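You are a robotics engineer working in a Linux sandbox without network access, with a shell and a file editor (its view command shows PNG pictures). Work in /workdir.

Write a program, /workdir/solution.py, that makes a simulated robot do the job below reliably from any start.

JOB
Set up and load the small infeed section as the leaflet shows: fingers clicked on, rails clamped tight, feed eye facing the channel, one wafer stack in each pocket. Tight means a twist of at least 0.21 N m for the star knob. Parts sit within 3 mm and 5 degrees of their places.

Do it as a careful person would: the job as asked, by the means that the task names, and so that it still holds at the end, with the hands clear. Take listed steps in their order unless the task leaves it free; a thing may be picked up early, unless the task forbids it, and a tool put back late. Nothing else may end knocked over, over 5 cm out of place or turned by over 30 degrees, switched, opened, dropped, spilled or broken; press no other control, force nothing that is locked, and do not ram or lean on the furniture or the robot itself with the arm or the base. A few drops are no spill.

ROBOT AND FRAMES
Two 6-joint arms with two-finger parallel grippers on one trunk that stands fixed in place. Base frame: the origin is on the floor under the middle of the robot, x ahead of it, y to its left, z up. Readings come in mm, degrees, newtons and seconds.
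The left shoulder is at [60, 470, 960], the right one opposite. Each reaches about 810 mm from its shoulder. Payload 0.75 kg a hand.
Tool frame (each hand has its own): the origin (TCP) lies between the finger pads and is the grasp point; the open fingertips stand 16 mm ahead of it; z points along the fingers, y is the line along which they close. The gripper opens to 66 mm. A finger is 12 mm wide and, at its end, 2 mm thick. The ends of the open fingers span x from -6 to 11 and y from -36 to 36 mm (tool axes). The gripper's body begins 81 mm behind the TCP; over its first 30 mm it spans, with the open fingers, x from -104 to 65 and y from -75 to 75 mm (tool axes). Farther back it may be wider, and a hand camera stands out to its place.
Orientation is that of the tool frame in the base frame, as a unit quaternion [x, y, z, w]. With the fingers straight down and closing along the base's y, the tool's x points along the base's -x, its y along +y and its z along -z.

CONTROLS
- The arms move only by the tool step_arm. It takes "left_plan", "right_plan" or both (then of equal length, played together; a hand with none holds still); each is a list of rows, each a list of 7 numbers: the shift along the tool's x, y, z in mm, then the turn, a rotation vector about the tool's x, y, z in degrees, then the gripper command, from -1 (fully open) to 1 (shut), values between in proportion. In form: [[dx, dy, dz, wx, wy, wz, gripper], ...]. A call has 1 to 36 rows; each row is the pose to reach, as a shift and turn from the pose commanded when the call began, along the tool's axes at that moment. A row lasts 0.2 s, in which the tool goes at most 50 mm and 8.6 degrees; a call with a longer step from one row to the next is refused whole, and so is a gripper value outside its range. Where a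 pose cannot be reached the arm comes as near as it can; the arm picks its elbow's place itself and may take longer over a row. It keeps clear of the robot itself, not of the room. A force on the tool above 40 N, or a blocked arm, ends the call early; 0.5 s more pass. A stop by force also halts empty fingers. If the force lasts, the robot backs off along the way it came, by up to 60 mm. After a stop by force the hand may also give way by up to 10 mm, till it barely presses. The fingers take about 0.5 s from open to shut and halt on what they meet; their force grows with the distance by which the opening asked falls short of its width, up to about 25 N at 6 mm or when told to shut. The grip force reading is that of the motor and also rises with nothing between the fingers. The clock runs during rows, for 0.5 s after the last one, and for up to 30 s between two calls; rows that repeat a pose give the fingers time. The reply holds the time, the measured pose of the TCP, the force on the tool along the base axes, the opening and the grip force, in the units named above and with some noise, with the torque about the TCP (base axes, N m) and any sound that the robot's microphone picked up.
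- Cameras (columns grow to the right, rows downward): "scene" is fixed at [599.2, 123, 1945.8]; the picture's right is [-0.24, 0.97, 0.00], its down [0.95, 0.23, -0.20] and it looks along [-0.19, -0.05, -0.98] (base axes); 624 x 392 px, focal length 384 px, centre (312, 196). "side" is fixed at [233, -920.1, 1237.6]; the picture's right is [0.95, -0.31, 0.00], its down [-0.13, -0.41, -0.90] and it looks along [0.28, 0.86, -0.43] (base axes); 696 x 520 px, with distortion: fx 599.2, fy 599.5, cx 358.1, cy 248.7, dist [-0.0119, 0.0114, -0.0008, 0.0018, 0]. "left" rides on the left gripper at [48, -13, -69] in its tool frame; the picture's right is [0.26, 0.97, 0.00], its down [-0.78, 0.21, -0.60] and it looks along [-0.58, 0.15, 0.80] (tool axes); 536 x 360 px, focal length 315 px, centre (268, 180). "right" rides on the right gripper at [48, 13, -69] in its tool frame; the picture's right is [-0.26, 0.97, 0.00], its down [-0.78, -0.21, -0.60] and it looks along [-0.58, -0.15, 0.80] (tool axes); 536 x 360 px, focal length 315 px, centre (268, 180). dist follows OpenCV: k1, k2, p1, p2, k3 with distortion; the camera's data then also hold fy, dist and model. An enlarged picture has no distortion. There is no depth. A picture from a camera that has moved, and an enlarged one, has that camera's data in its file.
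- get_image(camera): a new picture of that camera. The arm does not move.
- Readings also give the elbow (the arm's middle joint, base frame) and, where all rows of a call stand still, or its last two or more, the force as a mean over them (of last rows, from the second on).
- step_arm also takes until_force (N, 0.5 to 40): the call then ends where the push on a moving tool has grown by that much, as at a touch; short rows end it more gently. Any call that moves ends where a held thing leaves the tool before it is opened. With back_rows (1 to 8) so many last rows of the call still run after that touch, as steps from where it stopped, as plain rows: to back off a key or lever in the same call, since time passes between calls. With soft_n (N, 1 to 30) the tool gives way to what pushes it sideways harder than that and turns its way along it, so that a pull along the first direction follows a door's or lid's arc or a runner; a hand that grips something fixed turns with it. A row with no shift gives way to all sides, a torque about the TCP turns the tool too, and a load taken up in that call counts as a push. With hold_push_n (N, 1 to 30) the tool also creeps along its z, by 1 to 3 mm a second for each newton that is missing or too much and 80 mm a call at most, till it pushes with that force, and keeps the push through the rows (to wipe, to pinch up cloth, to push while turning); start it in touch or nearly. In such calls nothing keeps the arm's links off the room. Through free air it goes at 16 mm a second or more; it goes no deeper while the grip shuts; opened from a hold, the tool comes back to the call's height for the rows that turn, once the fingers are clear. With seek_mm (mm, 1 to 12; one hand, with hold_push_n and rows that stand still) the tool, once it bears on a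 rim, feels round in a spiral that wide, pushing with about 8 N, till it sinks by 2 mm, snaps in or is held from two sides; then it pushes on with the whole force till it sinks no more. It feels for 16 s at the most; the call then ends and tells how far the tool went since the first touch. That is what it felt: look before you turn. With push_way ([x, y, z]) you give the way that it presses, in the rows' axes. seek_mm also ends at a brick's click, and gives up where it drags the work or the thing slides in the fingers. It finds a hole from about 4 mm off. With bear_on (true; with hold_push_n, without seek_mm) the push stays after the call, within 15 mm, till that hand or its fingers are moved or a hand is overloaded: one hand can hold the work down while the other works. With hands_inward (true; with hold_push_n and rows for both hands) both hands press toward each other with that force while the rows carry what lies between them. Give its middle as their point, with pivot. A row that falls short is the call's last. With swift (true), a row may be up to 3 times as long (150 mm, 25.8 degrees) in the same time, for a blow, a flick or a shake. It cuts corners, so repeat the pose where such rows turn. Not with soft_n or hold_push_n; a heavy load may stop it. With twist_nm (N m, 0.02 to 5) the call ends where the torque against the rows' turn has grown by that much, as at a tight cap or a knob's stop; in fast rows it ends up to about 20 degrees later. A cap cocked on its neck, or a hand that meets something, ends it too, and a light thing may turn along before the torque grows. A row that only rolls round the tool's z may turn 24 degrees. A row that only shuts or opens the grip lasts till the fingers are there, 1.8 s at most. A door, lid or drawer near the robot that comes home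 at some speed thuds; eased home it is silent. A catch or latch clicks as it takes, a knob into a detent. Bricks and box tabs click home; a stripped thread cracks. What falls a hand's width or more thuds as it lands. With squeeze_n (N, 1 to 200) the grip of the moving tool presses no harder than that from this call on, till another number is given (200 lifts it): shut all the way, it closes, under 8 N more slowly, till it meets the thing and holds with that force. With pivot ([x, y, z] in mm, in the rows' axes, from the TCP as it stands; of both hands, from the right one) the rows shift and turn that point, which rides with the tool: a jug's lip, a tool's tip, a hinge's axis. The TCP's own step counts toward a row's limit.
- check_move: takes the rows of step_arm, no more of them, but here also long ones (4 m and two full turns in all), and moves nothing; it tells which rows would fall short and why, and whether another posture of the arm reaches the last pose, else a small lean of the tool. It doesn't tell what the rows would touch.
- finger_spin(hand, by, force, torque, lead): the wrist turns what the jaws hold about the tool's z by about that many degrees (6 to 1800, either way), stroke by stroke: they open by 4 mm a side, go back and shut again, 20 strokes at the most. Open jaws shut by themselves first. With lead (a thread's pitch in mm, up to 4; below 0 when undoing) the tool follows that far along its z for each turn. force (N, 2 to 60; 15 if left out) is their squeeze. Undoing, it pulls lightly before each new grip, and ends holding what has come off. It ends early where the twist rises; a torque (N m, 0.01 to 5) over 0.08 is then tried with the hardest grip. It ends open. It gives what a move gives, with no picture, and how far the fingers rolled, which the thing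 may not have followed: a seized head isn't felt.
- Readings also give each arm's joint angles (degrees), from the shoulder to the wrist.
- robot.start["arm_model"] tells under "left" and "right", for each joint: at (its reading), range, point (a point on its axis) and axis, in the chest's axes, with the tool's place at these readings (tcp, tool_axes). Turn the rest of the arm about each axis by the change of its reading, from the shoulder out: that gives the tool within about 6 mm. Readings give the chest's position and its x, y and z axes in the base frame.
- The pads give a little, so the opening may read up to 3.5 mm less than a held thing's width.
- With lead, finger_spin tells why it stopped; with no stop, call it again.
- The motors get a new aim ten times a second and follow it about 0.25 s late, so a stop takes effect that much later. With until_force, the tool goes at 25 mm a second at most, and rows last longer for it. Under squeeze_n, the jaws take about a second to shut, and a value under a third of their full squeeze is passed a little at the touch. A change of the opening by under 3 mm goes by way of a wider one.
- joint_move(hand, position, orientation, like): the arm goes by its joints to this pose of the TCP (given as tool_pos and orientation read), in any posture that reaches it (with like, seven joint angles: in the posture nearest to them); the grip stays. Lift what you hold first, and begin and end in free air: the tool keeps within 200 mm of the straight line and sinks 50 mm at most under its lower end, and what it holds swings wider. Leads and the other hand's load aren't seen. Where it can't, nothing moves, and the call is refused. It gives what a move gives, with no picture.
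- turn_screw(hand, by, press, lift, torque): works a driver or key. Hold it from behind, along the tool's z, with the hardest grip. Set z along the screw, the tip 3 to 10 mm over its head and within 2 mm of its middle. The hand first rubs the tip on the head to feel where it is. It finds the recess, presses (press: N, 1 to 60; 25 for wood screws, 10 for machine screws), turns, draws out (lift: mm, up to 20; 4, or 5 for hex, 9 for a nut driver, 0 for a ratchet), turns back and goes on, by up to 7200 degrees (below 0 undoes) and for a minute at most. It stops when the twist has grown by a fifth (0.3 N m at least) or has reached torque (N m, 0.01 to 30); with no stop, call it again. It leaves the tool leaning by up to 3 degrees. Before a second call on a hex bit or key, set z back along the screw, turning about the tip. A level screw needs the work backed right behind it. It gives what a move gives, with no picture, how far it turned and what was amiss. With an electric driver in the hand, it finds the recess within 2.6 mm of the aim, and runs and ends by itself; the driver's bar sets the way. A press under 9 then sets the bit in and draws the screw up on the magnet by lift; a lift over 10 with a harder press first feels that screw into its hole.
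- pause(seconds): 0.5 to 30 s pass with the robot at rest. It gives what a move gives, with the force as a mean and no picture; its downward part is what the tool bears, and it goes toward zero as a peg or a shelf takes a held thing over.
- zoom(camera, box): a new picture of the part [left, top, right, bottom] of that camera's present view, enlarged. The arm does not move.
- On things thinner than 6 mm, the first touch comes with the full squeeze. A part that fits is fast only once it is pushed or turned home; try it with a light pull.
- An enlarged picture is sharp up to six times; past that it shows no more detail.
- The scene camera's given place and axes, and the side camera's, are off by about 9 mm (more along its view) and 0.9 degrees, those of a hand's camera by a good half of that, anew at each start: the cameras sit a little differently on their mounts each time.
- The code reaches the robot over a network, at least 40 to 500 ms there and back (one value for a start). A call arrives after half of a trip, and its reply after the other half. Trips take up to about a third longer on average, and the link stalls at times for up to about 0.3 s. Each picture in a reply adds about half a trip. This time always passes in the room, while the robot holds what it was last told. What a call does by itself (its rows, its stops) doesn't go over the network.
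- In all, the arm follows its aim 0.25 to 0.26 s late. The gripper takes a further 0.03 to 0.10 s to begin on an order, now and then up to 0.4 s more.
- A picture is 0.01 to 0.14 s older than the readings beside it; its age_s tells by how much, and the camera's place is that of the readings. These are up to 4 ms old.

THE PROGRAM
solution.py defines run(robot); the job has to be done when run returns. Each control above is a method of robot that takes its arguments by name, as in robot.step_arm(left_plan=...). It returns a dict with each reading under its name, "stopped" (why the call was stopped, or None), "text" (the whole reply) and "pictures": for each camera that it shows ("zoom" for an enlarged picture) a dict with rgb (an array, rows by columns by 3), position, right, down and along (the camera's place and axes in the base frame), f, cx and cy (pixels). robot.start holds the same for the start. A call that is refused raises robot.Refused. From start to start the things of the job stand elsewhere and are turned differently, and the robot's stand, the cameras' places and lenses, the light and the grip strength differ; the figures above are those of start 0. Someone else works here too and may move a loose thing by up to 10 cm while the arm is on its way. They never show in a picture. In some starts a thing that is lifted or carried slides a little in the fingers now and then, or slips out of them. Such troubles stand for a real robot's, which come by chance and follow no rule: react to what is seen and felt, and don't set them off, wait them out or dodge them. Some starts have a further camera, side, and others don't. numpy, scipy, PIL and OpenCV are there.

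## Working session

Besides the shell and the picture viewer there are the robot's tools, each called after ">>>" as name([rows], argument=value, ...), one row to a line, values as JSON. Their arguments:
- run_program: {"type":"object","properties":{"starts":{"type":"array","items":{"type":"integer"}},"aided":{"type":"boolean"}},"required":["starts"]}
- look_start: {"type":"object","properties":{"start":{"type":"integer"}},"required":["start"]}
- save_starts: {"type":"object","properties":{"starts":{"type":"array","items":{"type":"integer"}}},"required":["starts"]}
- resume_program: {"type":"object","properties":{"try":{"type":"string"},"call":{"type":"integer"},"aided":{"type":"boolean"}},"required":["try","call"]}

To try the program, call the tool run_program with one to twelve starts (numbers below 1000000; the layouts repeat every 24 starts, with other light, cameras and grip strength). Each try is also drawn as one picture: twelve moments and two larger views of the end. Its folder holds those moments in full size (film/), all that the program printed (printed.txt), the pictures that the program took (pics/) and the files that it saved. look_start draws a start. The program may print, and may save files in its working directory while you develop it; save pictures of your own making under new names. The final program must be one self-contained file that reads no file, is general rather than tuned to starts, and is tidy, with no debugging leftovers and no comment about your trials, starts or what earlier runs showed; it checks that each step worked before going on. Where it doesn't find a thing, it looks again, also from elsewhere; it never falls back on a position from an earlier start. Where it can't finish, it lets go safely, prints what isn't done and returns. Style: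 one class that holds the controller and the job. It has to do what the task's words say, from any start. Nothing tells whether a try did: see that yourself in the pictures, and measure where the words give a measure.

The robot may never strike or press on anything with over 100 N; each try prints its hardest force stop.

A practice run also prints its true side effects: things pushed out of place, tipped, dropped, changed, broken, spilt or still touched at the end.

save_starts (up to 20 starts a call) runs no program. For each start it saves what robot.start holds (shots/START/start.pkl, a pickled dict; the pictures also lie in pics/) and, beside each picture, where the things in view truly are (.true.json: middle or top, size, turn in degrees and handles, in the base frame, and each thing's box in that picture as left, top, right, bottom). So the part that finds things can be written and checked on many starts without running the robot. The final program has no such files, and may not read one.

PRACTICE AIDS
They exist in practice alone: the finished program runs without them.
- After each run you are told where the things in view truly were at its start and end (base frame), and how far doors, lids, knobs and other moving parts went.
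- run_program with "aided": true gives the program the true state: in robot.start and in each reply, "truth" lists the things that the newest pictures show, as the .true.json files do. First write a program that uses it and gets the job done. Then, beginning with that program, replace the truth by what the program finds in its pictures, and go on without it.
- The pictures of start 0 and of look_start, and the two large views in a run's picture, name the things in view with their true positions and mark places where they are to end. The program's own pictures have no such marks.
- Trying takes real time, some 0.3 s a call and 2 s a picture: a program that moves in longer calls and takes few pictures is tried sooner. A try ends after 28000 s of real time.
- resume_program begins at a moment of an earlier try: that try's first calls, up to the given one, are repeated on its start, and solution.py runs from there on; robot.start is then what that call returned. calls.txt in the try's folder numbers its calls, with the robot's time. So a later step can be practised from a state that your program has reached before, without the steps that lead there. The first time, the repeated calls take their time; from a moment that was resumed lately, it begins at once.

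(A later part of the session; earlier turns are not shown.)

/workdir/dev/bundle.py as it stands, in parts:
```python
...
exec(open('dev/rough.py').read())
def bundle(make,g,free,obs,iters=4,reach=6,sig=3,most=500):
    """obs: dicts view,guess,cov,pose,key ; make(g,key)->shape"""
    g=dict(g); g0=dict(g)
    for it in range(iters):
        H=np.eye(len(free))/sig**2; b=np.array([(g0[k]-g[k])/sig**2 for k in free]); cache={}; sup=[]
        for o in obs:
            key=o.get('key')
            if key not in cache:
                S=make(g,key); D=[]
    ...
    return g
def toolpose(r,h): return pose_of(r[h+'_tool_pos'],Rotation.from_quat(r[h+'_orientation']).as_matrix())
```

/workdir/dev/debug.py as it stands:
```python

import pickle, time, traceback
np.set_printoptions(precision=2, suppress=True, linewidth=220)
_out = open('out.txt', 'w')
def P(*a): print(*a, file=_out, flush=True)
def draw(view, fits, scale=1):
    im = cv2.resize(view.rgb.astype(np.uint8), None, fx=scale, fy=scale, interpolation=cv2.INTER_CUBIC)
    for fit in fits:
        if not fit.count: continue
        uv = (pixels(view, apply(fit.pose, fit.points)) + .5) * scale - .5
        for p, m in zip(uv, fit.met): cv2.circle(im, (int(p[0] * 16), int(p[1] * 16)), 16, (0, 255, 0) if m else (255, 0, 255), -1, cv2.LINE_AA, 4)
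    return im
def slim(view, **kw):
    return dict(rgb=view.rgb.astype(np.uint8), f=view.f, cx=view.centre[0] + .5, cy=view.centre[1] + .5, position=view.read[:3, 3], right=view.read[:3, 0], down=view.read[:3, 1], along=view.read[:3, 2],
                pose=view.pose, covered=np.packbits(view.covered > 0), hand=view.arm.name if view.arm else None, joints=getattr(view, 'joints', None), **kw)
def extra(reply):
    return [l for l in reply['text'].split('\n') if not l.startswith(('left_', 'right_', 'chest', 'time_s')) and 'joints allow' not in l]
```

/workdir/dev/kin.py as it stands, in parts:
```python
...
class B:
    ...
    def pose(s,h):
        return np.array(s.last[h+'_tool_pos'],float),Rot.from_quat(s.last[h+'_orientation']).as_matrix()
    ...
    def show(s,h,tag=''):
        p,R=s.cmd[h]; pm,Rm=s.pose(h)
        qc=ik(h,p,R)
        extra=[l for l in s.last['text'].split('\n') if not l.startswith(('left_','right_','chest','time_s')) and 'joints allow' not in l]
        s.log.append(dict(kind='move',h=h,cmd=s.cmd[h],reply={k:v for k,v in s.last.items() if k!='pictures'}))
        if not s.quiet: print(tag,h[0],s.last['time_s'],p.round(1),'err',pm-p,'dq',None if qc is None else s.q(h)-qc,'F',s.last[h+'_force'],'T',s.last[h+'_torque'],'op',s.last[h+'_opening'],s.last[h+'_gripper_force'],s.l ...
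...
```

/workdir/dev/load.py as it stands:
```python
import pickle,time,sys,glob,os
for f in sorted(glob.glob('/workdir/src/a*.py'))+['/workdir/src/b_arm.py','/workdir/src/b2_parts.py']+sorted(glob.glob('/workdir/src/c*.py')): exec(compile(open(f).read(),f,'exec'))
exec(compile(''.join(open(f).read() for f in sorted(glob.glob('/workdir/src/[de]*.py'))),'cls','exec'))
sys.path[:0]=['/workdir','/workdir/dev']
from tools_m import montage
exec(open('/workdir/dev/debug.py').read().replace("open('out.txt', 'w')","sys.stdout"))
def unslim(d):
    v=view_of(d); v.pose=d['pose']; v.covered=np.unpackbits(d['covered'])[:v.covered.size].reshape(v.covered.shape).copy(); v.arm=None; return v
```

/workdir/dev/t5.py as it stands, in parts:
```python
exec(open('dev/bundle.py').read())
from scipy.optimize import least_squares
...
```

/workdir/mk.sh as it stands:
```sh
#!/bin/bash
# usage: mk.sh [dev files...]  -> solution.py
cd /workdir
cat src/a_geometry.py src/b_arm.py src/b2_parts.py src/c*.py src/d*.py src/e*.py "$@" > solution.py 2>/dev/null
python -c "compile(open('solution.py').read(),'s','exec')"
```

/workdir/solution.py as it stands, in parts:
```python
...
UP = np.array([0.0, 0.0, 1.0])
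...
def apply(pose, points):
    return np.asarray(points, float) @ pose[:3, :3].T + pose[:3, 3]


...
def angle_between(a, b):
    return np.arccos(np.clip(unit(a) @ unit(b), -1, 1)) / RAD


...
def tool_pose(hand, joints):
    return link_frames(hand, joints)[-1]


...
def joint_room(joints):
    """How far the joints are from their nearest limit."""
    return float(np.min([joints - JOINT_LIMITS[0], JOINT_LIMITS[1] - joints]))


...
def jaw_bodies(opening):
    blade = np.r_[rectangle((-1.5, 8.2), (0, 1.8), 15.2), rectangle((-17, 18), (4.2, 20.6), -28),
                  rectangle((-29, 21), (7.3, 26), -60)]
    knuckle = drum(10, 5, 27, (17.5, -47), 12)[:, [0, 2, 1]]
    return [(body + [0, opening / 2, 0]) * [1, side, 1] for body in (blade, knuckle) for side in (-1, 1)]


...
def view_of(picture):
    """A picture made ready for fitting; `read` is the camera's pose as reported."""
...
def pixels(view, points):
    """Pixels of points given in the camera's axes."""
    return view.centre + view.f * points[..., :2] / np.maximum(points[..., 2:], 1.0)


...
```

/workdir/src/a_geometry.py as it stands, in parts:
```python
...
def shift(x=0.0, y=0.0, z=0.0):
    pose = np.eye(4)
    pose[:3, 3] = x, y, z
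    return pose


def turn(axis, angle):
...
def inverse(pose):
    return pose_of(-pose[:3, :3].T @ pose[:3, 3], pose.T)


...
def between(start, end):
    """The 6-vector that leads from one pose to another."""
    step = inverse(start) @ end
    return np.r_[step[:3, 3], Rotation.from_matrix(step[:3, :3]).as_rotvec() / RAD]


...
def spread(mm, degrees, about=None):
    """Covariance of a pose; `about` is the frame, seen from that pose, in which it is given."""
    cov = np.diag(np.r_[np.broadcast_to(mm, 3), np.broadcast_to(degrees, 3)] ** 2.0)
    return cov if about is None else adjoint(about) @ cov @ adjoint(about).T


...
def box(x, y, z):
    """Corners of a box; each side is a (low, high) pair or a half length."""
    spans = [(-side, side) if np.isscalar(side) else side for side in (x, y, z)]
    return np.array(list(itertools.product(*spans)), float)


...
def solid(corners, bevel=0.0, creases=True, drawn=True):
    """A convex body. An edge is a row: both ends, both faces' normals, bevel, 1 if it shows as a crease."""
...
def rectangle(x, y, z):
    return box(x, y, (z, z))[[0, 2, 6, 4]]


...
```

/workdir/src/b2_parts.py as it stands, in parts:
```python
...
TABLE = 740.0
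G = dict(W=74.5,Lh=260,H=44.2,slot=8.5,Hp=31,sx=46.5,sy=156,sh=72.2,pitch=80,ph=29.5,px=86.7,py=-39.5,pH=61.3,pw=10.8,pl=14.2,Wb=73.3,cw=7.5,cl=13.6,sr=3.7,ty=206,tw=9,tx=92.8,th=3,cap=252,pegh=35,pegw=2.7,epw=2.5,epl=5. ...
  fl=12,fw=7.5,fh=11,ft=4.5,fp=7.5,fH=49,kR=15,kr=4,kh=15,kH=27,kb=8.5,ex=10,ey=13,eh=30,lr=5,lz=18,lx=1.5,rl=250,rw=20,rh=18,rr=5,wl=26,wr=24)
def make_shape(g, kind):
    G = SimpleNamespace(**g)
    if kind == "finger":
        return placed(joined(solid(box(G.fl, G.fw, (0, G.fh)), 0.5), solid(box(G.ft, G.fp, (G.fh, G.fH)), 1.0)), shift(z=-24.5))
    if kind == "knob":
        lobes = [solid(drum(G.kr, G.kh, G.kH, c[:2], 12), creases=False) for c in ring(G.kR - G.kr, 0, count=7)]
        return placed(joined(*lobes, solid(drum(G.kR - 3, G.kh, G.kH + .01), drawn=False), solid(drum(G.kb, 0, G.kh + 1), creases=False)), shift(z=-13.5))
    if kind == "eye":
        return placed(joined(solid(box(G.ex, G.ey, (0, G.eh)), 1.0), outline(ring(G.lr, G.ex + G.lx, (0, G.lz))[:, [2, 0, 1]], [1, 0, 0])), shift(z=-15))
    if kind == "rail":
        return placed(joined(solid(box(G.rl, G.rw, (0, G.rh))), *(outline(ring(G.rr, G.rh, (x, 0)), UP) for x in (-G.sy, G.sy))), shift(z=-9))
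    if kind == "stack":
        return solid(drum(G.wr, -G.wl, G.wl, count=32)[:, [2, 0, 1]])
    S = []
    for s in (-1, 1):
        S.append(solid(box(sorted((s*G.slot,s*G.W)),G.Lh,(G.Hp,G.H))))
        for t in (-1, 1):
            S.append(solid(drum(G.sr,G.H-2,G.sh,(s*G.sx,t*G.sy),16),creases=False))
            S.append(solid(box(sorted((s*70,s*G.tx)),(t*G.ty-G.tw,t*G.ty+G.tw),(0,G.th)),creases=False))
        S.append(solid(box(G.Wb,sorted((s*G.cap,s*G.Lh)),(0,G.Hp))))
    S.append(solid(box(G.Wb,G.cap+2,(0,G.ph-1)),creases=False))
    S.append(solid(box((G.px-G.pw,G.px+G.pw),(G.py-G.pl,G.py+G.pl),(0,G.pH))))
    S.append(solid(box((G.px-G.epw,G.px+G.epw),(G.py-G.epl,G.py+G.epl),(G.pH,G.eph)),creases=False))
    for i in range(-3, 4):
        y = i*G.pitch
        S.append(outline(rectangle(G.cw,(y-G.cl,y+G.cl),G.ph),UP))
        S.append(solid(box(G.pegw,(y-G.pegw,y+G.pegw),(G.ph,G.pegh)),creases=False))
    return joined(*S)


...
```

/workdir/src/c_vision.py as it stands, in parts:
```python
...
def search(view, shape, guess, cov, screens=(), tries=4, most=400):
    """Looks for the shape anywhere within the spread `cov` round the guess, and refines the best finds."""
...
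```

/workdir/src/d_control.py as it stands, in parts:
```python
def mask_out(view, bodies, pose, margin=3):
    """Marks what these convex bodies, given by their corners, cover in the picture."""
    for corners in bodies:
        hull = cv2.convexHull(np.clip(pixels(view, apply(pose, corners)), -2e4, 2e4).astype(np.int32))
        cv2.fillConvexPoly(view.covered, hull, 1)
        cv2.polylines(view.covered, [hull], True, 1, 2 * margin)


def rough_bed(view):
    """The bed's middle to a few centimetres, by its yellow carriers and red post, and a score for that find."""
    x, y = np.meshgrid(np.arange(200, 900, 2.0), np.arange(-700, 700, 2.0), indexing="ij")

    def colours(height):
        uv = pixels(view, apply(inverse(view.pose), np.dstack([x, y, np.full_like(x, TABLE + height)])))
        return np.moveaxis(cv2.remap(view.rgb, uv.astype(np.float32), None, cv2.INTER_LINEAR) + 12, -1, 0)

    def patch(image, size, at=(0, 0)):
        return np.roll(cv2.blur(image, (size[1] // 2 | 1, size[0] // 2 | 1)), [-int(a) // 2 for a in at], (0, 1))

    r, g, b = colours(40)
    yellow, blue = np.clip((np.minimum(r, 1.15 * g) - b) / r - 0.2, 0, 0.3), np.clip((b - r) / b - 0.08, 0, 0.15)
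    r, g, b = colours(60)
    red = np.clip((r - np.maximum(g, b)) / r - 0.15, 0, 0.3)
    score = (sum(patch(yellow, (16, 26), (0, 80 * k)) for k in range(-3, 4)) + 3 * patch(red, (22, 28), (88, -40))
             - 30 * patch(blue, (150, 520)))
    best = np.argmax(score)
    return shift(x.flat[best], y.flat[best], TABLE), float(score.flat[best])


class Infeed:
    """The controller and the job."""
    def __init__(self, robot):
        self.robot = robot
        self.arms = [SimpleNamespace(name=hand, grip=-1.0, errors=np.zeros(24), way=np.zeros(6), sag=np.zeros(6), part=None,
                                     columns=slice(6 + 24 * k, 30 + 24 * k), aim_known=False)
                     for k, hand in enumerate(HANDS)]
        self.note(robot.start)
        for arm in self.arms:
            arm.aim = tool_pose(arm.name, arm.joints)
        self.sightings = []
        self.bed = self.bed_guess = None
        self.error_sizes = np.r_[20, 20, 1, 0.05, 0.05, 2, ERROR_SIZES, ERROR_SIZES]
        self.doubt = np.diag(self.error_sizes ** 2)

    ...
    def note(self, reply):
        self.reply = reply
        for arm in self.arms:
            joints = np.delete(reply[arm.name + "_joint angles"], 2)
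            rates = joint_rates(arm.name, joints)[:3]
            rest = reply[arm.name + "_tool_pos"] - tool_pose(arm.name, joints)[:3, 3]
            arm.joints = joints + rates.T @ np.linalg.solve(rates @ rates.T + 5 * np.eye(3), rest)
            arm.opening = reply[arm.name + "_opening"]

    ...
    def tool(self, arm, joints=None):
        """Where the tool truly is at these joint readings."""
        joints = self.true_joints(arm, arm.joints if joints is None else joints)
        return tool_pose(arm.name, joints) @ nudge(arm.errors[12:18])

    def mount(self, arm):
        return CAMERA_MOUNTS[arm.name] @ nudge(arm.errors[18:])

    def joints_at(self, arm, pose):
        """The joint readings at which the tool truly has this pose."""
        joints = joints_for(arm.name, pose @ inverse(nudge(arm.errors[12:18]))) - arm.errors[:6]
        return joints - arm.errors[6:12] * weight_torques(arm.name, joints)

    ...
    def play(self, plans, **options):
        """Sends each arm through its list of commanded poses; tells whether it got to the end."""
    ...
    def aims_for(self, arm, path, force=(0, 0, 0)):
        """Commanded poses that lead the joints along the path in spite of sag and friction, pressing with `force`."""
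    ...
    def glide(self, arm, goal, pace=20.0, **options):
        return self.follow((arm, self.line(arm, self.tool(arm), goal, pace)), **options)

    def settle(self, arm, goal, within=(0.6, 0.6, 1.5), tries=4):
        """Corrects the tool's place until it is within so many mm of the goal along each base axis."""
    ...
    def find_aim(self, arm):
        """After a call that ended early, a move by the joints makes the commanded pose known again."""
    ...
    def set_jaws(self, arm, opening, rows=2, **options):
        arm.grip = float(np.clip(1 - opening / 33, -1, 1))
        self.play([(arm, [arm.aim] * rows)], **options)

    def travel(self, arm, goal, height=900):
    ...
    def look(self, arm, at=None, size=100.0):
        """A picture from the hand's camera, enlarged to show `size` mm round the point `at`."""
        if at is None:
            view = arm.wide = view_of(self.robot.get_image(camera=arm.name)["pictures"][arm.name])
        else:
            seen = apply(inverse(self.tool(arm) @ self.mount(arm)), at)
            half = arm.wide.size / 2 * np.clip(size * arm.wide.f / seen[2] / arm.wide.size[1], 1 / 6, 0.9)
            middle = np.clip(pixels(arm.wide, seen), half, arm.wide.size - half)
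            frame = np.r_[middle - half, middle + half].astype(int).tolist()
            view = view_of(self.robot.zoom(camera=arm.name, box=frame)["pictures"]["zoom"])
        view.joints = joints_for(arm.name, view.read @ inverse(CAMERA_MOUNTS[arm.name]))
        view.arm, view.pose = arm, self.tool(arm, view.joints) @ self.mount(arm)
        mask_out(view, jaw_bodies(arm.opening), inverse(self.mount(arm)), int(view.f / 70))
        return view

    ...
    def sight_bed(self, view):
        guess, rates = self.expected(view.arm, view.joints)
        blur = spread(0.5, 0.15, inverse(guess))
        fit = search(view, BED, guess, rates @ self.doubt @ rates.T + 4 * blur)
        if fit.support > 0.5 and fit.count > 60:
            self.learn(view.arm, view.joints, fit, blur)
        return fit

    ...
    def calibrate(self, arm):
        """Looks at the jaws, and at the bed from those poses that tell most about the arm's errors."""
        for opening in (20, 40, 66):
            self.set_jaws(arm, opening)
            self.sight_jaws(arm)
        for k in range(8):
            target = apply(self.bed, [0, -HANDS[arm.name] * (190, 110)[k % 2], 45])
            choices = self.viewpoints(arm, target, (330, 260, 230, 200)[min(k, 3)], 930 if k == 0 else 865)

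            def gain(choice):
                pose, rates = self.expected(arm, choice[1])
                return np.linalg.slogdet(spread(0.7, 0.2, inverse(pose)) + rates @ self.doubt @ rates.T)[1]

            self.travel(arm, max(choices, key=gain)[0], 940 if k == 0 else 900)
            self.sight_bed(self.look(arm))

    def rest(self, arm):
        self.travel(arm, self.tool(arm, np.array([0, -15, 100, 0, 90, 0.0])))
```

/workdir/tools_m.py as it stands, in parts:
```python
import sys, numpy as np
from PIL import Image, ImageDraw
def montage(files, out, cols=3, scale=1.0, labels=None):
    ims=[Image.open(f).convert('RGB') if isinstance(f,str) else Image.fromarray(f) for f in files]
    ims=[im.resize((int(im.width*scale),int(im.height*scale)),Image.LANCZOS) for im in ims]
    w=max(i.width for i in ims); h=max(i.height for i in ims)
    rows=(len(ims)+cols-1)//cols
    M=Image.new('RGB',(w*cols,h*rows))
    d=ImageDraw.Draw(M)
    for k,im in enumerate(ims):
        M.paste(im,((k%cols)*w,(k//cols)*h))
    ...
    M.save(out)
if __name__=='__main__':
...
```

View /workdir/tmp/m1.png

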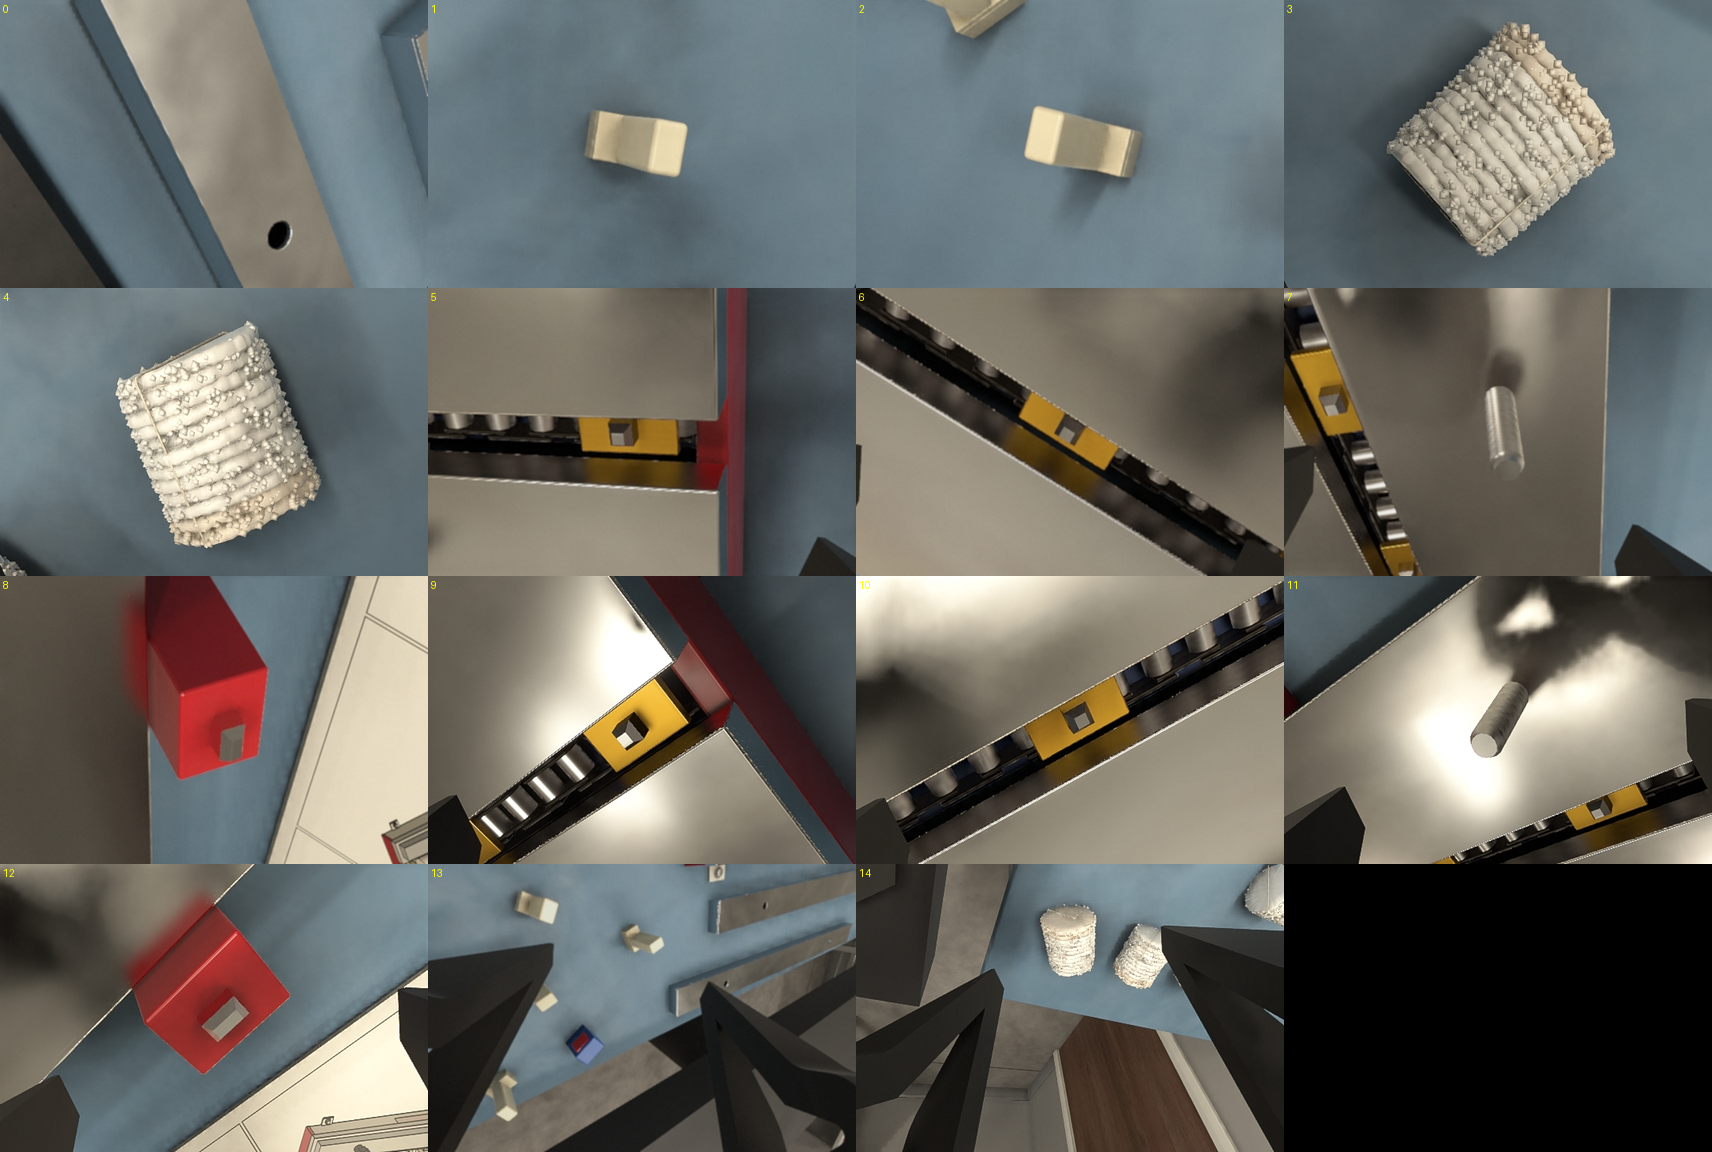

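```bash
cd /workdir && python - <<'E'
s=open('src/b2_parts.py').read()
s=s.replace("S.append(solid(box((G.px-G.epw,G.px+G.epw),(G.py-G.epl,G.py+G.epl),(G.pH,G.eph)),creases=False))","S.append(solid(np.r_[box(G.epw,G.epl,(G.pH,G.eph-2.5)),rectangle(G.ept,G.epu,G.eph)]+[G.px,G.py,0]))")
s=s.replace("S.append(solid(box(G.pegw,(y-G.pegw,y+G.pegw),(G.ph,G.pegh)),creases=False))","S.append(solid(np.r_[box(G.pegw,G.pegw,(G.ph,G.pegh-2.5)),rectangle(G.pegt,G.pegt,G.pegh)]+[0,y,0]))")
s=s.replace("eph=66.5,","eph=67.5,ept=1.5,epu=4,pegt=1.6,").replace("pegh=35","pegh=35.5")
open('src/b2_parts.py','w').write(s)
b=open('dev/bundle.py').read()
open('dev/bundle2.py','w').write(b[b.index('def bundle'):b.index('def toolpose')])
E
cat > dev/t9.py <<'E'
exec(open('dev/load.py').read()); exec(open('dev/bundle2.py').read())
D=pickle.load(open('runs/012_start6/data.pkl','rb'))
class R: start=pickle.load(open('shots/6/start.pkl','rb'))
s=Infeed(R)
for a,e in zip(s.arms,D['errors']): a.errors=e
def view(d):
    v=unslim(d); a=s.arms[d['hand']=='right']; v.pose=s.tool(a,d['joints'])@s.mount(a); return v
obs=[]
for d in D['data']:
    if d['kind'] in('bedzoom','bed'):
        v=view(d); g=inverse(v.pose)@D['bed']; obs.append(dict(view=v,guess=g,pose=g,cov=spread(.35,.1,inverse(g)),key='bed',kind=d['kind']))
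g=bundle(make_shape,G,'W Lh H slot Hp sx sy sh pitch ph px py pH pw pl Wb cw cl sr cap pegh pegw pegt epw epl eph ept epu'.split(),obs,iters=5,reach=7)
Z=[o for o in obs if o['kind']=='bedzoom']
print([round(o['fit'].support,2) for o in Z])
montage([draw(o['view'],[o['fit']]) for o in Z[1::3][:9]],'tmp/m1.png',3,1)
for kind,free in(('finger','fl fw fh ft fp fH'),('stack','wl wr'),('rail','rw rh rr rl')):
    obs=[]
    for d in D['data']:
        if d['kind'] in('zoom','wide'):
            for th in D['truth']:
                if kind not in th['name']: continue
                v=view(d); T=shift(*th['centre'])@turn('z',th['yaw']); gs=inverse(v.pose)@shift(z=1)@T
                cov=spread((2,2,.6),(.1,.1,1 if kind!='rail' else .4))
                f=search(v,make_shape(g,kind),gs,cov)
                if f.support>.4 and f.count>100: obs.append(dict(view=v,guess=gs,pose=f.pose,cov=cov,key=kind,T=T))
    print(kind,len(obs)); g=bundle(make_shape,g,free.split(),obs,iters=5,reach=7)
    E=np.array([np.r_[(o['view'].pose@o['pose'])[:3,3]-o['T'][:3,3],between(o['T'],o['view'].pose@o['pose'])[5]] for o in obs]); print(E.mean(0),E.std(0))
E
time python dev/t9.py
```

```text
0.7754111931127403 W=74.68(0.03) Lh=259.64(0.06) H=44.46(0.06) slot=8.52(0.01) Hp=31.07(0.06) sx=46.39(0.02) sy=156.05(0.05) sh=72.24(0.09) pitch=79.80(0.02) ph=29.86(0.07) px=86.42(0.04) py=-39.45(0.07) pH=62.00(0.08) pw=10.94(0.02) pl=14.71(0.03) Wb=72.95(0.05) cw=7.35(0.02) cl=13.68(0.03) sr=3.92(0.01) cap=251.96(0.08) pegh=36.51(0.09) pegw=2.95(0.02) pegt=1.77(0.03) epw=2.64(0.06) epl=4.94(0.06) eph=67.41(0.10) ept=2.66(0.08) epu=5.06(0.05)
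[0.86, 0.69, 0.62, 0.72, 0.81, 0.79, 0.79, 0.93, 0.66, 0.85, 0.84, 0.98, 0.85, 0.84, 1.0, 0.87, 0.83, 0.79, 0.79, 0.73, 0.84, 0.81, 0.94, 0.87, 0.77, 0.89, 0.67, 0.77, 0.93, 0.91, 0.89, 0.86]
finger 25
0.7723211986195454 fl=12.08(0.02) fw=7.59(0.02) fh=11.43(0.08) ft=4.98(0.02) fp=7.50(0.02) fH=48.16(0.10)
[-1.35 -0.54  0.96  0.06] [0.55 0.62 0.08 0.17]
stack 16
0.675665208926684 wl=25.96(0.03) wr=24.21(0.02)
[ 0.26 -0.96  1.02  0.05] [1.53 0.56 0.11 0.49]
rail 10
0.8511763367685488 rw=19.85(0.04) rh=17.46(0.15) rr=4.77(0.03) rl=250.47(0.30)
[-0.84 -0.33  0.93  0.17] [1.77 1.07 0.17 0.27]
real	1m14.506s
user	1m20.161s
sys	0m0.978s
```

View /workdir/tmp/m1.png

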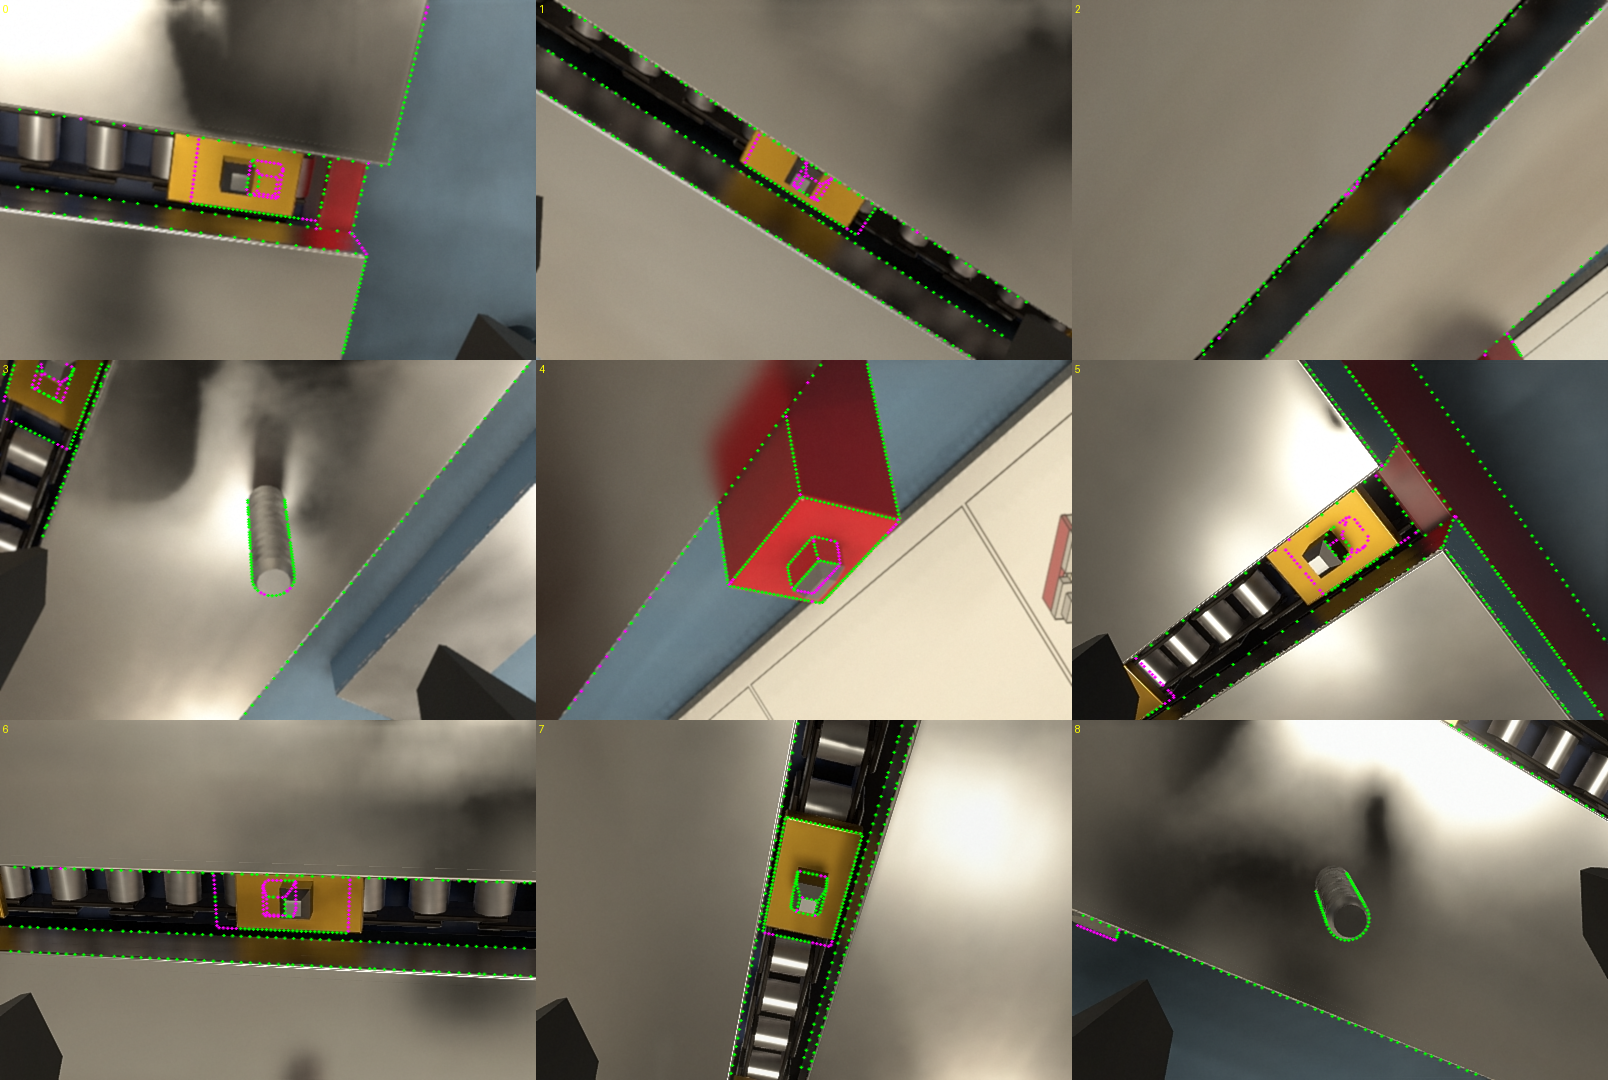

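```bash
cd /workdir && sed -i 's/pitch=80/pitch=78,pc=3.5,ec=3/; s/G.pegh-2.5/G.pegh-G.pc/; s/G.eph-2.5/G.eph-G.ec/; s/eph=67.5/eph=70/; s/pegh=35.5/pegh=37/; s/pH=61.3/pH=62/; s/ph=29.5/ph=30/;s/cl=13.6/cl=13/; s/py=-39.5/py=-39/;s/pegw=2.7/pegw=3/' src/b2_parts.py && sed -i "s/ept epu'/ept epu pc ec'/; s/^for kind,free/raise SystemExit\nfor kind,free/; s/Z\[1::3\]\[:9\]\],'tmp\/m1.png',3,1/Z[0:1]+Z[12:14]+Z[16:17]+Z[22:23]+Z[28:29]],'tmp\/m1.png',3,1/" dev/t9.py && python dev/t9.py
```

```text
0.8605045438174038 W=74.79(0.03) Lh=259.71(0.05) H=44.29(0.06) slot=8.53(0.01) Hp=30.87(0.06) sx=46.41(0.02) sy=155.88(0.04) sh=72.16(0.09) pitch=77.97(0.02) ph=29.46(0.06) px=86.49(0.04) py=-39.24(0.06) pH=62.02(0.08) pw=10.92(0.02) pl=14.68(0.02) Wb=73.01(0.05) cw=7.44(0.01) cl=13.01(0.02) sr=3.94(0.01) cap=252.03(0.08) pegh=37.27(0.07) pegw=2.94(0.01) pegt=1.65(0.02) epw=2.68(0.04) epl=4.93(0.05) eph=70.50(0.09) ept=1.59(0.04) epu=3.81(0.09) pc=2.60(0.09) ec=2.20(0.26)
[0.95, 0.94, 0.92, 0.95, 0.96, 0.94, 0.89, 0.93, 0.92, 0.98, 0.97, 0.97, 0.88, 0.89, 1.0, 0.88, 0.97, 0.94, 0.96, 0.99, 0.97, 0.91, 0.85, 0.93, 0.91, 0.98, 0.86, 0.96, 0.96, 0.81, 0.88, 0.87]
```

View /workdir/tmp/m1.png

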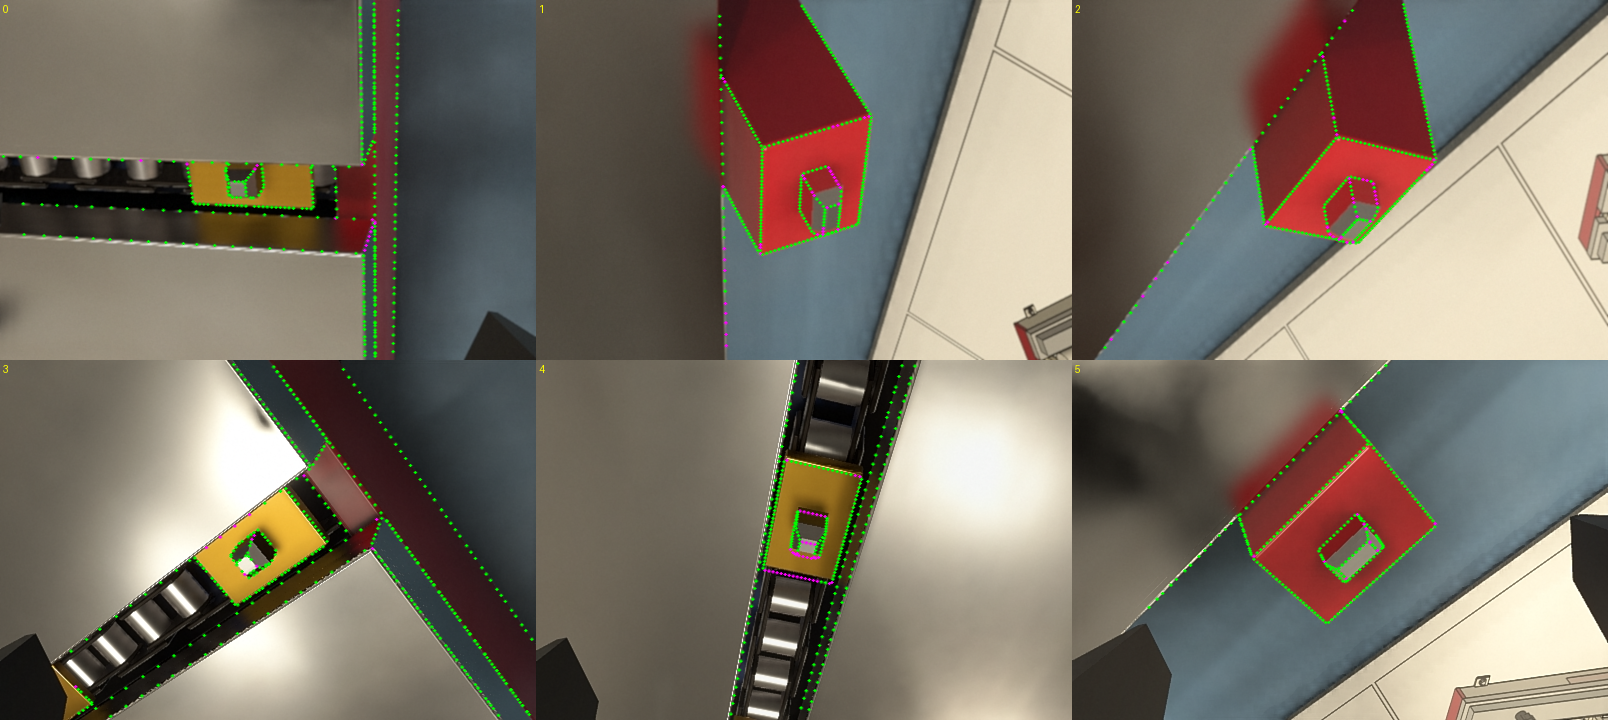

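```bash
cd /workdir && ls src dev runs | tr '\n' ' ' && sed -n 1,10p src/b2_parts.py && cat runs/012_start6/calls.txt | awk '{print $4}' | sort | uniq -c
```

```text
dev: base0.py bed0.py bundle.py bundle2.py debug.py e1.py kin.py load.py rough.py t1.py t2.py t3.py t4.py t5.py t6.py t7.py t8.py t9.py  runs: 002_start0 003_start0 004_start0 005_start0 006_start0 007_start0 007_start12 007_start15 007_start6 008_start0 009_start0 009_start5 009_start9 010_start0 010_start5 010_start9 011_start0 012_start6  src: a_geometry.py b2_parts.py b_arm.py c_vision.py d_control.py # ---------------------------------------------------------------------------- the parts

TABLE = 740.0
G = dict(W=74.5,Lh=260,H=44.2,slot=8.5,Hp=31,sx=46.5,sy=156,sh=72.2,pitch=78,pc=3.5,ec=3,ph=30,px=86.7,py=-39,pH=62,pw=10.8,pl=14.2,Wb=73.3,cw=7.5,cl=13,sr=3.7,ty=206,tw=9,tx=92.8,th=3,cap=252,pegh=37,pegw=3,epw=2.5,epl=5.3,eph=70,ept=1.5,epu=4,pegt=1.6,
  fl=12,fw=7.5,fh=11,ft=4.5,fp=7.5,fH=49,kR=15,kr=4,kh=15,kH=27,kb=8.5,ex=10,ey=13,eh=30,lr=5,lz=18,lx=1.5,rl=250,rw=20,rh=18,rr=5,wl=26,wr=24)


def make_shape(g, kind):
    G = SimpleNamespace(**g)
    if kind == "finger":
     73 get_image
      2 joint_move
     97 step_arm
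     50 zoom
```

```bash
cd /workdir && python - <<'E'
import re
s=open('src/b2_parts.py').read()
s=re.sub(r"G = dict\(W=.*\n","G = dict(W=74.9,Lh=259.9,H=45,slot=8.5,Hp=31.6,sx=46.5,sy=156,sh=73,pitch=78,pc=2.6,ec=2.4,ph=30.1,px=86.5,py=-39.1,pH=62.8,pw=10.9,pl=14.8,Wb=73,cw=7.5,cl=13,sr=3.95,ty=206,tw=9,tx=92.8,th=3,cap=252,pegh=38,pegw=2.95,epw=2.7,epl=4.95,eph=71.1,ept=1.6,epu=3.8,pegt=1.65,\n",s)
s=s.replace("fh=11,ft=4.5,fp=7.5,fH=49","fh=12,ft=5,fp=7.5,fH=48.8").replace("rr=5","rr=4.8")
open('src/b2_parts.py','w').write(s)
s=open('src/d_control.py').read()
s=s.replace('''rest = reply[arm.name + "_tool_pos"] - tool_pose''','''rest = reply[arm.name + "_tool_pos"] + arm.bias - tool_pose''')
s=s.replace("sag=np.zeros(6), part=None,","sag=np.zeros(6), part=None, bias=np.zeros(3),")
s=s.replace('''        view.arm, view.pose = arm,''','''        arm.bias = arm.bias + 0.15 * np.clip((tool_pose(arm.name, view.joints) - tool_pose(arm.name, arm.joints))[:3, 3], -1, 1)
        arm.joints = view.joints
        view.arm, view.pose = arm,''')
s=s.replace("(0, 80 * k)","(0, 78 * k)").replace("for k in range(8):\n            target","for k in range(6):\n            target").replace("for opening in (20, 40, 66):","for opening in (24, 66):")
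open('src/d_control.py','w').write(s)
E
cat >> dev/debug.py <<'E'
class Timed:
    def __init__(s, r): s.r = r; s.start = r.start; s.Refused = r.Refused; s.t = {}; s.n = 0; s.truth = r.start.get('truth'); s.t0 = time.time()
    def __getattr__(s, name):
        def f(**kw):
            t = time.time(); s.n += 1; out = getattr(s.r, name)(**kw); e = s.t.setdefault(name, [0, 0]); e[0] += 1; e[1] += time.time() - t
            if name in ('get_image', 'zoom'): s.truth = out.get('truth')
            return out
        return f
    def report(s): return {k: (n, round(t)) for k, (n, t) in s.t.items()}, round(time.time() - s.t0), round(time.process_time())
def checkpoint(s, tag):
    for a in s.arms:
        if hasattr(a, 'wide'): a.wide = SimpleNamespace(size=a.wide.size, f=a.wide.f, centre=a.wide.centre)
    pickle.dump({k: v for k, v in s.__dict__.items() if k not in ('robot', 'data')}, open(f'cp_{s.robot.n}.pkl', 'wb')); P('CHECKPOINT', tag, s.robot.n, s.reply['time_s'])
def restore(s, path):
    s.__dict__.update(pickle.load(open(path, 'rb'))); s.robot.n = int(path.split('_')[-1][:-4])
def side(s, p, tag, mag=6, cam='side'):
    if not hasattr(s, 'fixed_' + cam): v = view_of(s.robot.get_image(camera=cam)['pictures'][cam]); setattr(s, 'fixed_' + cam, SimpleNamespace(size=v.size, f=v.f, centre=v.centre, read=v.read))
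    v = getattr(s, 'fixed_' + cam); h = v.size / 2 / mag; m = np.clip(pixels(v, apply(inverse(v.read), p)), h, v.size - h)
    im = s.robot.zoom(camera=cam, box=np.r_[m - h, m + h].astype(int).tolist())['pictures']['zoom']['rgb']; save(tag, im)
_count = [0]
def save(tag, im): _count[0] += 1; cv2.imwrite(f'v{_count[0]:03d}_{tag}.jpg', np.asarray(im, np.uint8)[..., ::-1])
def state(s, arm, tag, ref=None):
    r = s.reply; n = arm.name; T = s.tool(arm)
    P(' ', tag, r['time_s'], 'pos', T[:3, 3] - (0 if ref is None else ref[:3, 3]), '' if ref is None else between(ref, T)[3:], 'F', r[n + '_force'], 'T', r[n + '_torque'], 'op', r[n + '_opening'], r[n + '_gripper_force'], r['stopped'] or '', extra(r) or '')
def near(s, p):
    t = min(s.robot.truth or [dict(centre=[0, 0, 0], yaw=0, tilt=0, name='')], key=lambda t: np.linalg.norm(np.array(t['centre']) - p)); return t['name'][-6:], t['centre'], t['yaw'], t['tilt']
E
cat > dev/e2.py <<'E'
PAD = np.array([3.0, 0, 8])
SH = {k: make_shape(G, k) for k in ('finger', 'knob', 'eye', 'rail', 'stack')}
def grip_pose(at, yaw, tilt): return shift(*at) @ turn('z', yaw) @ turn('y', 180 - tilt) @ shift(*-PAD)
class Dev(Infeed):
    def fit_part(s, arm, kind, T, sd=3, yaw=3, at=(0, 0, 0), size=90):
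        v = s.look(arm, apply(T, at), size); f = search(v, SH[kind], inverse(v.pose) @ T, spread((sd, sd, .7), (.2, .2, yaw)))
        N = v.pose @ f.pose; P('  fit', kind, round(f.support, 2), between(T, N)); save('part', draw(v, [f])); return N
    def fit_held(s, arm, kind, H):
        v = s.look(arm, (s.tool(arm) @ H)[:3, 3], 70); v.covered[:] = 0; M = s.mount(arm)
        scr = [solid(b, drawn=False).planes[0] @ M for b in jaw_bodies(arm.opening)]
        f = search(v, SH[kind], inverse(M) @ H, spread((2, .5, 2), (1.5, 4, 1.5), inverse(H) @ shift(*PAD)), scr)
        N = M @ f.pose; d = between(shift(*PAD), N @ inverse(H) @ shift(*PAD)); W = s.tool(arm) @ N
        P('  held', round(f.support, 2), f.count, d, 'world', W[:3, 3], 'tilt %.1f' % angle_between(W[:3, 2], UP), near(s, W[:3, 3])); save('held', draw(v, [f])); return N
    def setup(s):
        for arm in s.arms: s.rest(arm)
        r = s.robot.get_image(camera='scene'); s.things = {tuple(t['centre']): t for t in r['truth'] + s.robot.start['truth']}
        v = view_of(r['pictures']['scene']); v.pose = v.read
        s.bed, sc = rough_bed(v); s.bed_guess = s.bed
        for arm in s.arms: s.calibrate(arm); s.rest(arm)
        P(between(np.eye(4), s.bed)); checkpoint(s, 'cal')
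    def thing(s, x, y):
        t = min(s.things.values(), key=lambda t: np.hypot(t['centre'][0] - x, t['centre'][1] - y)); return shift(*t['centre']) @ turn('z', t['yaw'])
    def pick(s, arm, kind, T, grips, opening, **kw):
        g = max(grips, key=lambda g: min(joint_room(s.joints_at(arm, T @ g)), 25) - .02 * abs(s.joints_at(arm, T @ g)[3])); P('PICK', kind, s.joints_at(arm, T @ g))
        s.set_jaws(arm, 66); s.travel(arm, shift(z=45) @ T @ g); T = s.fit_part(arm, kind, T)
        s.set_jaws(arm, opening); s.glide(arm, shift(z=25) @ T @ g, 8); s.settle(arm, shift(z=25) @ T @ g, (1, 1, 4)); s.glide(arm, T @ g, 6); state(s, arm, 'down', T @ g); s.settle(arm, T @ g); state(s, arm, 'settled', T @ g)
        s.set_jaws(arm, 0, 3, **kw); state(s, arm, 'shut', T @ g); H = s.fit_held(arm, kind, inverse(s.tool(arm)) @ T)
        s.glide(arm, shift(z=70) @ T @ g); state(s, arm, 'up', T @ g); return s.fit_held(arm, kind, H)
E
cat > dev/r.py <<'E'
def run(robot):
    s = Dev(Timed(robot))
    try:
        s.setup(); arm = s.arms[0]
        for (x, y), i, tilt, mode in (((482, 262), 3, 0, 'force'), ((553, 429), 2, 20, 'seek'), ((507, 464), 1, 45, 'force')):
            T = s.thing(x, y); H = s.pick(arm, 'finger', T, [grip_pose((0, 0, 10), yaw, tilt) for yaw in (90, -90)], 26)
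            goal = max((s.bed @ shift(0, 78 * i, 54.5) @ turn('z', a) for a in (90, -90)), key=lambda Tg: -(Tg @ inverse(H))[0, 0])
            s.travel(arm, shift(z=25) @ goal @ inverse(H)); H = s.fit_held(arm, 'finger', H)
            v = s.look(arm); mask_out(v, SH['finger'].corners, inverse(s.mount(arm)) @ H); b0 = s.bed; f = s.sight_bed(v); save('bed', draw(v, [f])); goal = s.bed @ inverse(b0) @ goal
            P('  bedfit', f.support, between(goal, v.pose @ f.pose @ inverse(s.bed) @ goal))
            Tg = goal @ inverse(H); s.glide(arm, shift(z=18) @ Tg, 4); state(s, arm, 'hover', Tg); s.settle(arm, shift(z=18) @ Tg, (.5, .5, 3)); state(s, arm, 'settled', Tg)
            s.glide(arm, shift(z=4) @ Tg, 3); state(s, arm, 'in', Tg); s.fit_held(arm, 'finger', H)
            if mode == 'force':
                for F in (0, 3, 6, 9, 12, 16, 20):
                    s.play([(arm, s.aims_for(arm, [s.joints_at(arm, Tg)] * 2, (0, 0, -F)))]); state(s, arm, 'press %d' % F, Tg)
            else:
                s.play([(arm, [arm.aim] * 3)], hold_push_n=15, seek_mm=3, push_way=(-arm.aim[2, :3]).tolist()); state(s, arm, 'seek', Tg)
            s.fit_held(arm, 'finger', H); side(s, goal[:3, 3], 'side')
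            if arm.aim_known: arm.way[:] = 0; s.play([(arm, s.aims_for(arm, [arm.joints] * 2))]); state(s, arm, 'relax', Tg)
            else: s.note(s.robot.pause(seconds=1)); state(s, arm, 'pause', Tg); s.find_aim(arm); state(s, arm, 'jm', Tg)
            for F in (2, 4): arm.way[:] = [0, -1, 0, 0, 0, 0]; s.play([(arm, s.aims_for(arm, [arm.joints] * 2, (0, 0, F)))]); state(s, arm, 'pull %d' % F, Tg)
            arm.way[:] = 0; s.play([(arm, s.aims_for(arm, [arm.joints] * 2))])
            s.set_jaws(arm, 26); state(s, arm, 'open', Tg); s.glide(arm, shift(z=50) @ s.tool(arm)); s.set_jaws(arm, 66); s.fit_part(arm, 'finger', goal); P(near(s, goal[:3, 3]))
    except Exception: P(traceback.format_exc())
    P(s.robot.report())
E
./mk.sh dev/debug.py dev/e2.py dev/r.py
cat > show.sh <<'E'
#!/bin/bash
# show.sh rundir-or-'' pattern cols scale
cd /workdir; d=${1:-$(ls -d runs/* | tail -1)}
python -c "
import glob,os
from tools_m import montage
fs=sorted(f for p in '$2'.split(',') for f in glob.glob('$d/'+p)); print(len(fs))
montage(fs,'tmp/m1.png',${3:-4},${4:-0.7},[os.path.basename(f) for f in fs])"
E
chmod +x show.sh
```

```text
(no output)
```

>>> run_program(starts=[6], aided=true)

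```text
start 6: the program ran to its end; ended at 303 s after 151 calls; force stops 0; side effects: none; picture: runs/013_start6/film.png
truly, at the start (base frame, mm): short guide rail middle [271.0, -31.0, 749.0], turned -92.0 degrees; short guide rail middle [371.0, -101.0, 749.0], turned -90.0 degrees; small wafer stack middle [319.0, -418.0, 764.0], turned -24.0 degrees; small wafer stack middle [291.0, -550.0, 764.0], turned -59.0 degrees; small wafer stack middle [720.0, -446.0, 764.0], turned 161.0 degrees; small wafer stack middle [378.0, -538.0, 764.0], turned 98.0 degrees; small wafer stack middle [480.0, -536.0, 764.0], turned 73.0 degrees; small wafer stack middle [477.0, -426.0, 764.0], turned -174.0 degrees; pusher finger middle [267.0, 434.0, 764.0], turned 110.0 degrees; pusher finger middle [482.0, 262.0, 764.0], turned 62.0 degrees; pusher finger middle [416.0, 357.0, 764.0], turned -121.0 degrees; pusher finger middle [371.0, 268.0, 764.0], turned -161.0 degrees; pusher finger middle [553.0, 429.0, 764.0], turned -110.0 degrees; pusher finger middle [507.0, 464.0, 764.0], turned 118.0 degrees; pusher finger middle [352.0, 377.0, 764.0], turned -162.0 degrees; star knob middle [644.0, 153.0, 753.0], turned -56.0 degrees
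truly, at the end (base frame, mm): short guide rail middle [271.0, -31.0, 749.0], turned -92.0 degrees; short guide rail middle [371.0, -101.0, 749.0], turned -90.0 degrees; small wafer stack middle [319.0, -418.0, 764.0], turned -24.0 degrees; small wafer stack middle [291.0, -550.0, 764.0], turned -59.0 degrees; small wafer stack middle [720.0, -446.0, 764.0], turned 161.0 degrees; small wafer stack middle [378.0, -538.0, 764.0], turned 98.0 degrees; small wafer stack middle [480.0, -536.0, 764.0], turned 73.0 degrees; small wafer stack middle [477.0, -426.0, 764.0], turned -174.0 degrees; pusher finger middle [267.0, 434.0, 764.0], turned 110.0 degrees; pusher finger middle [505.0, 164.0, 797.0], turned 89.0 degrees; pusher finger middle [416.0, 357.0, 764.0], turned -121.0 degrees; pusher finger middle [371.0, 268.0, 764.0], turned -161.0 degrees; pusher finger middle [505.0, 86.0, 797.0], turned -90.0 degrees; pusher finger middle [505.0, 8.0, 797.0], turned 89.0 degrees; pusher finger middle [352.0, 377.0, 764.0], turned -162.0 degrees; star knob middle [644.0, 153.0, 753.0], turned -56.0 degrees
```

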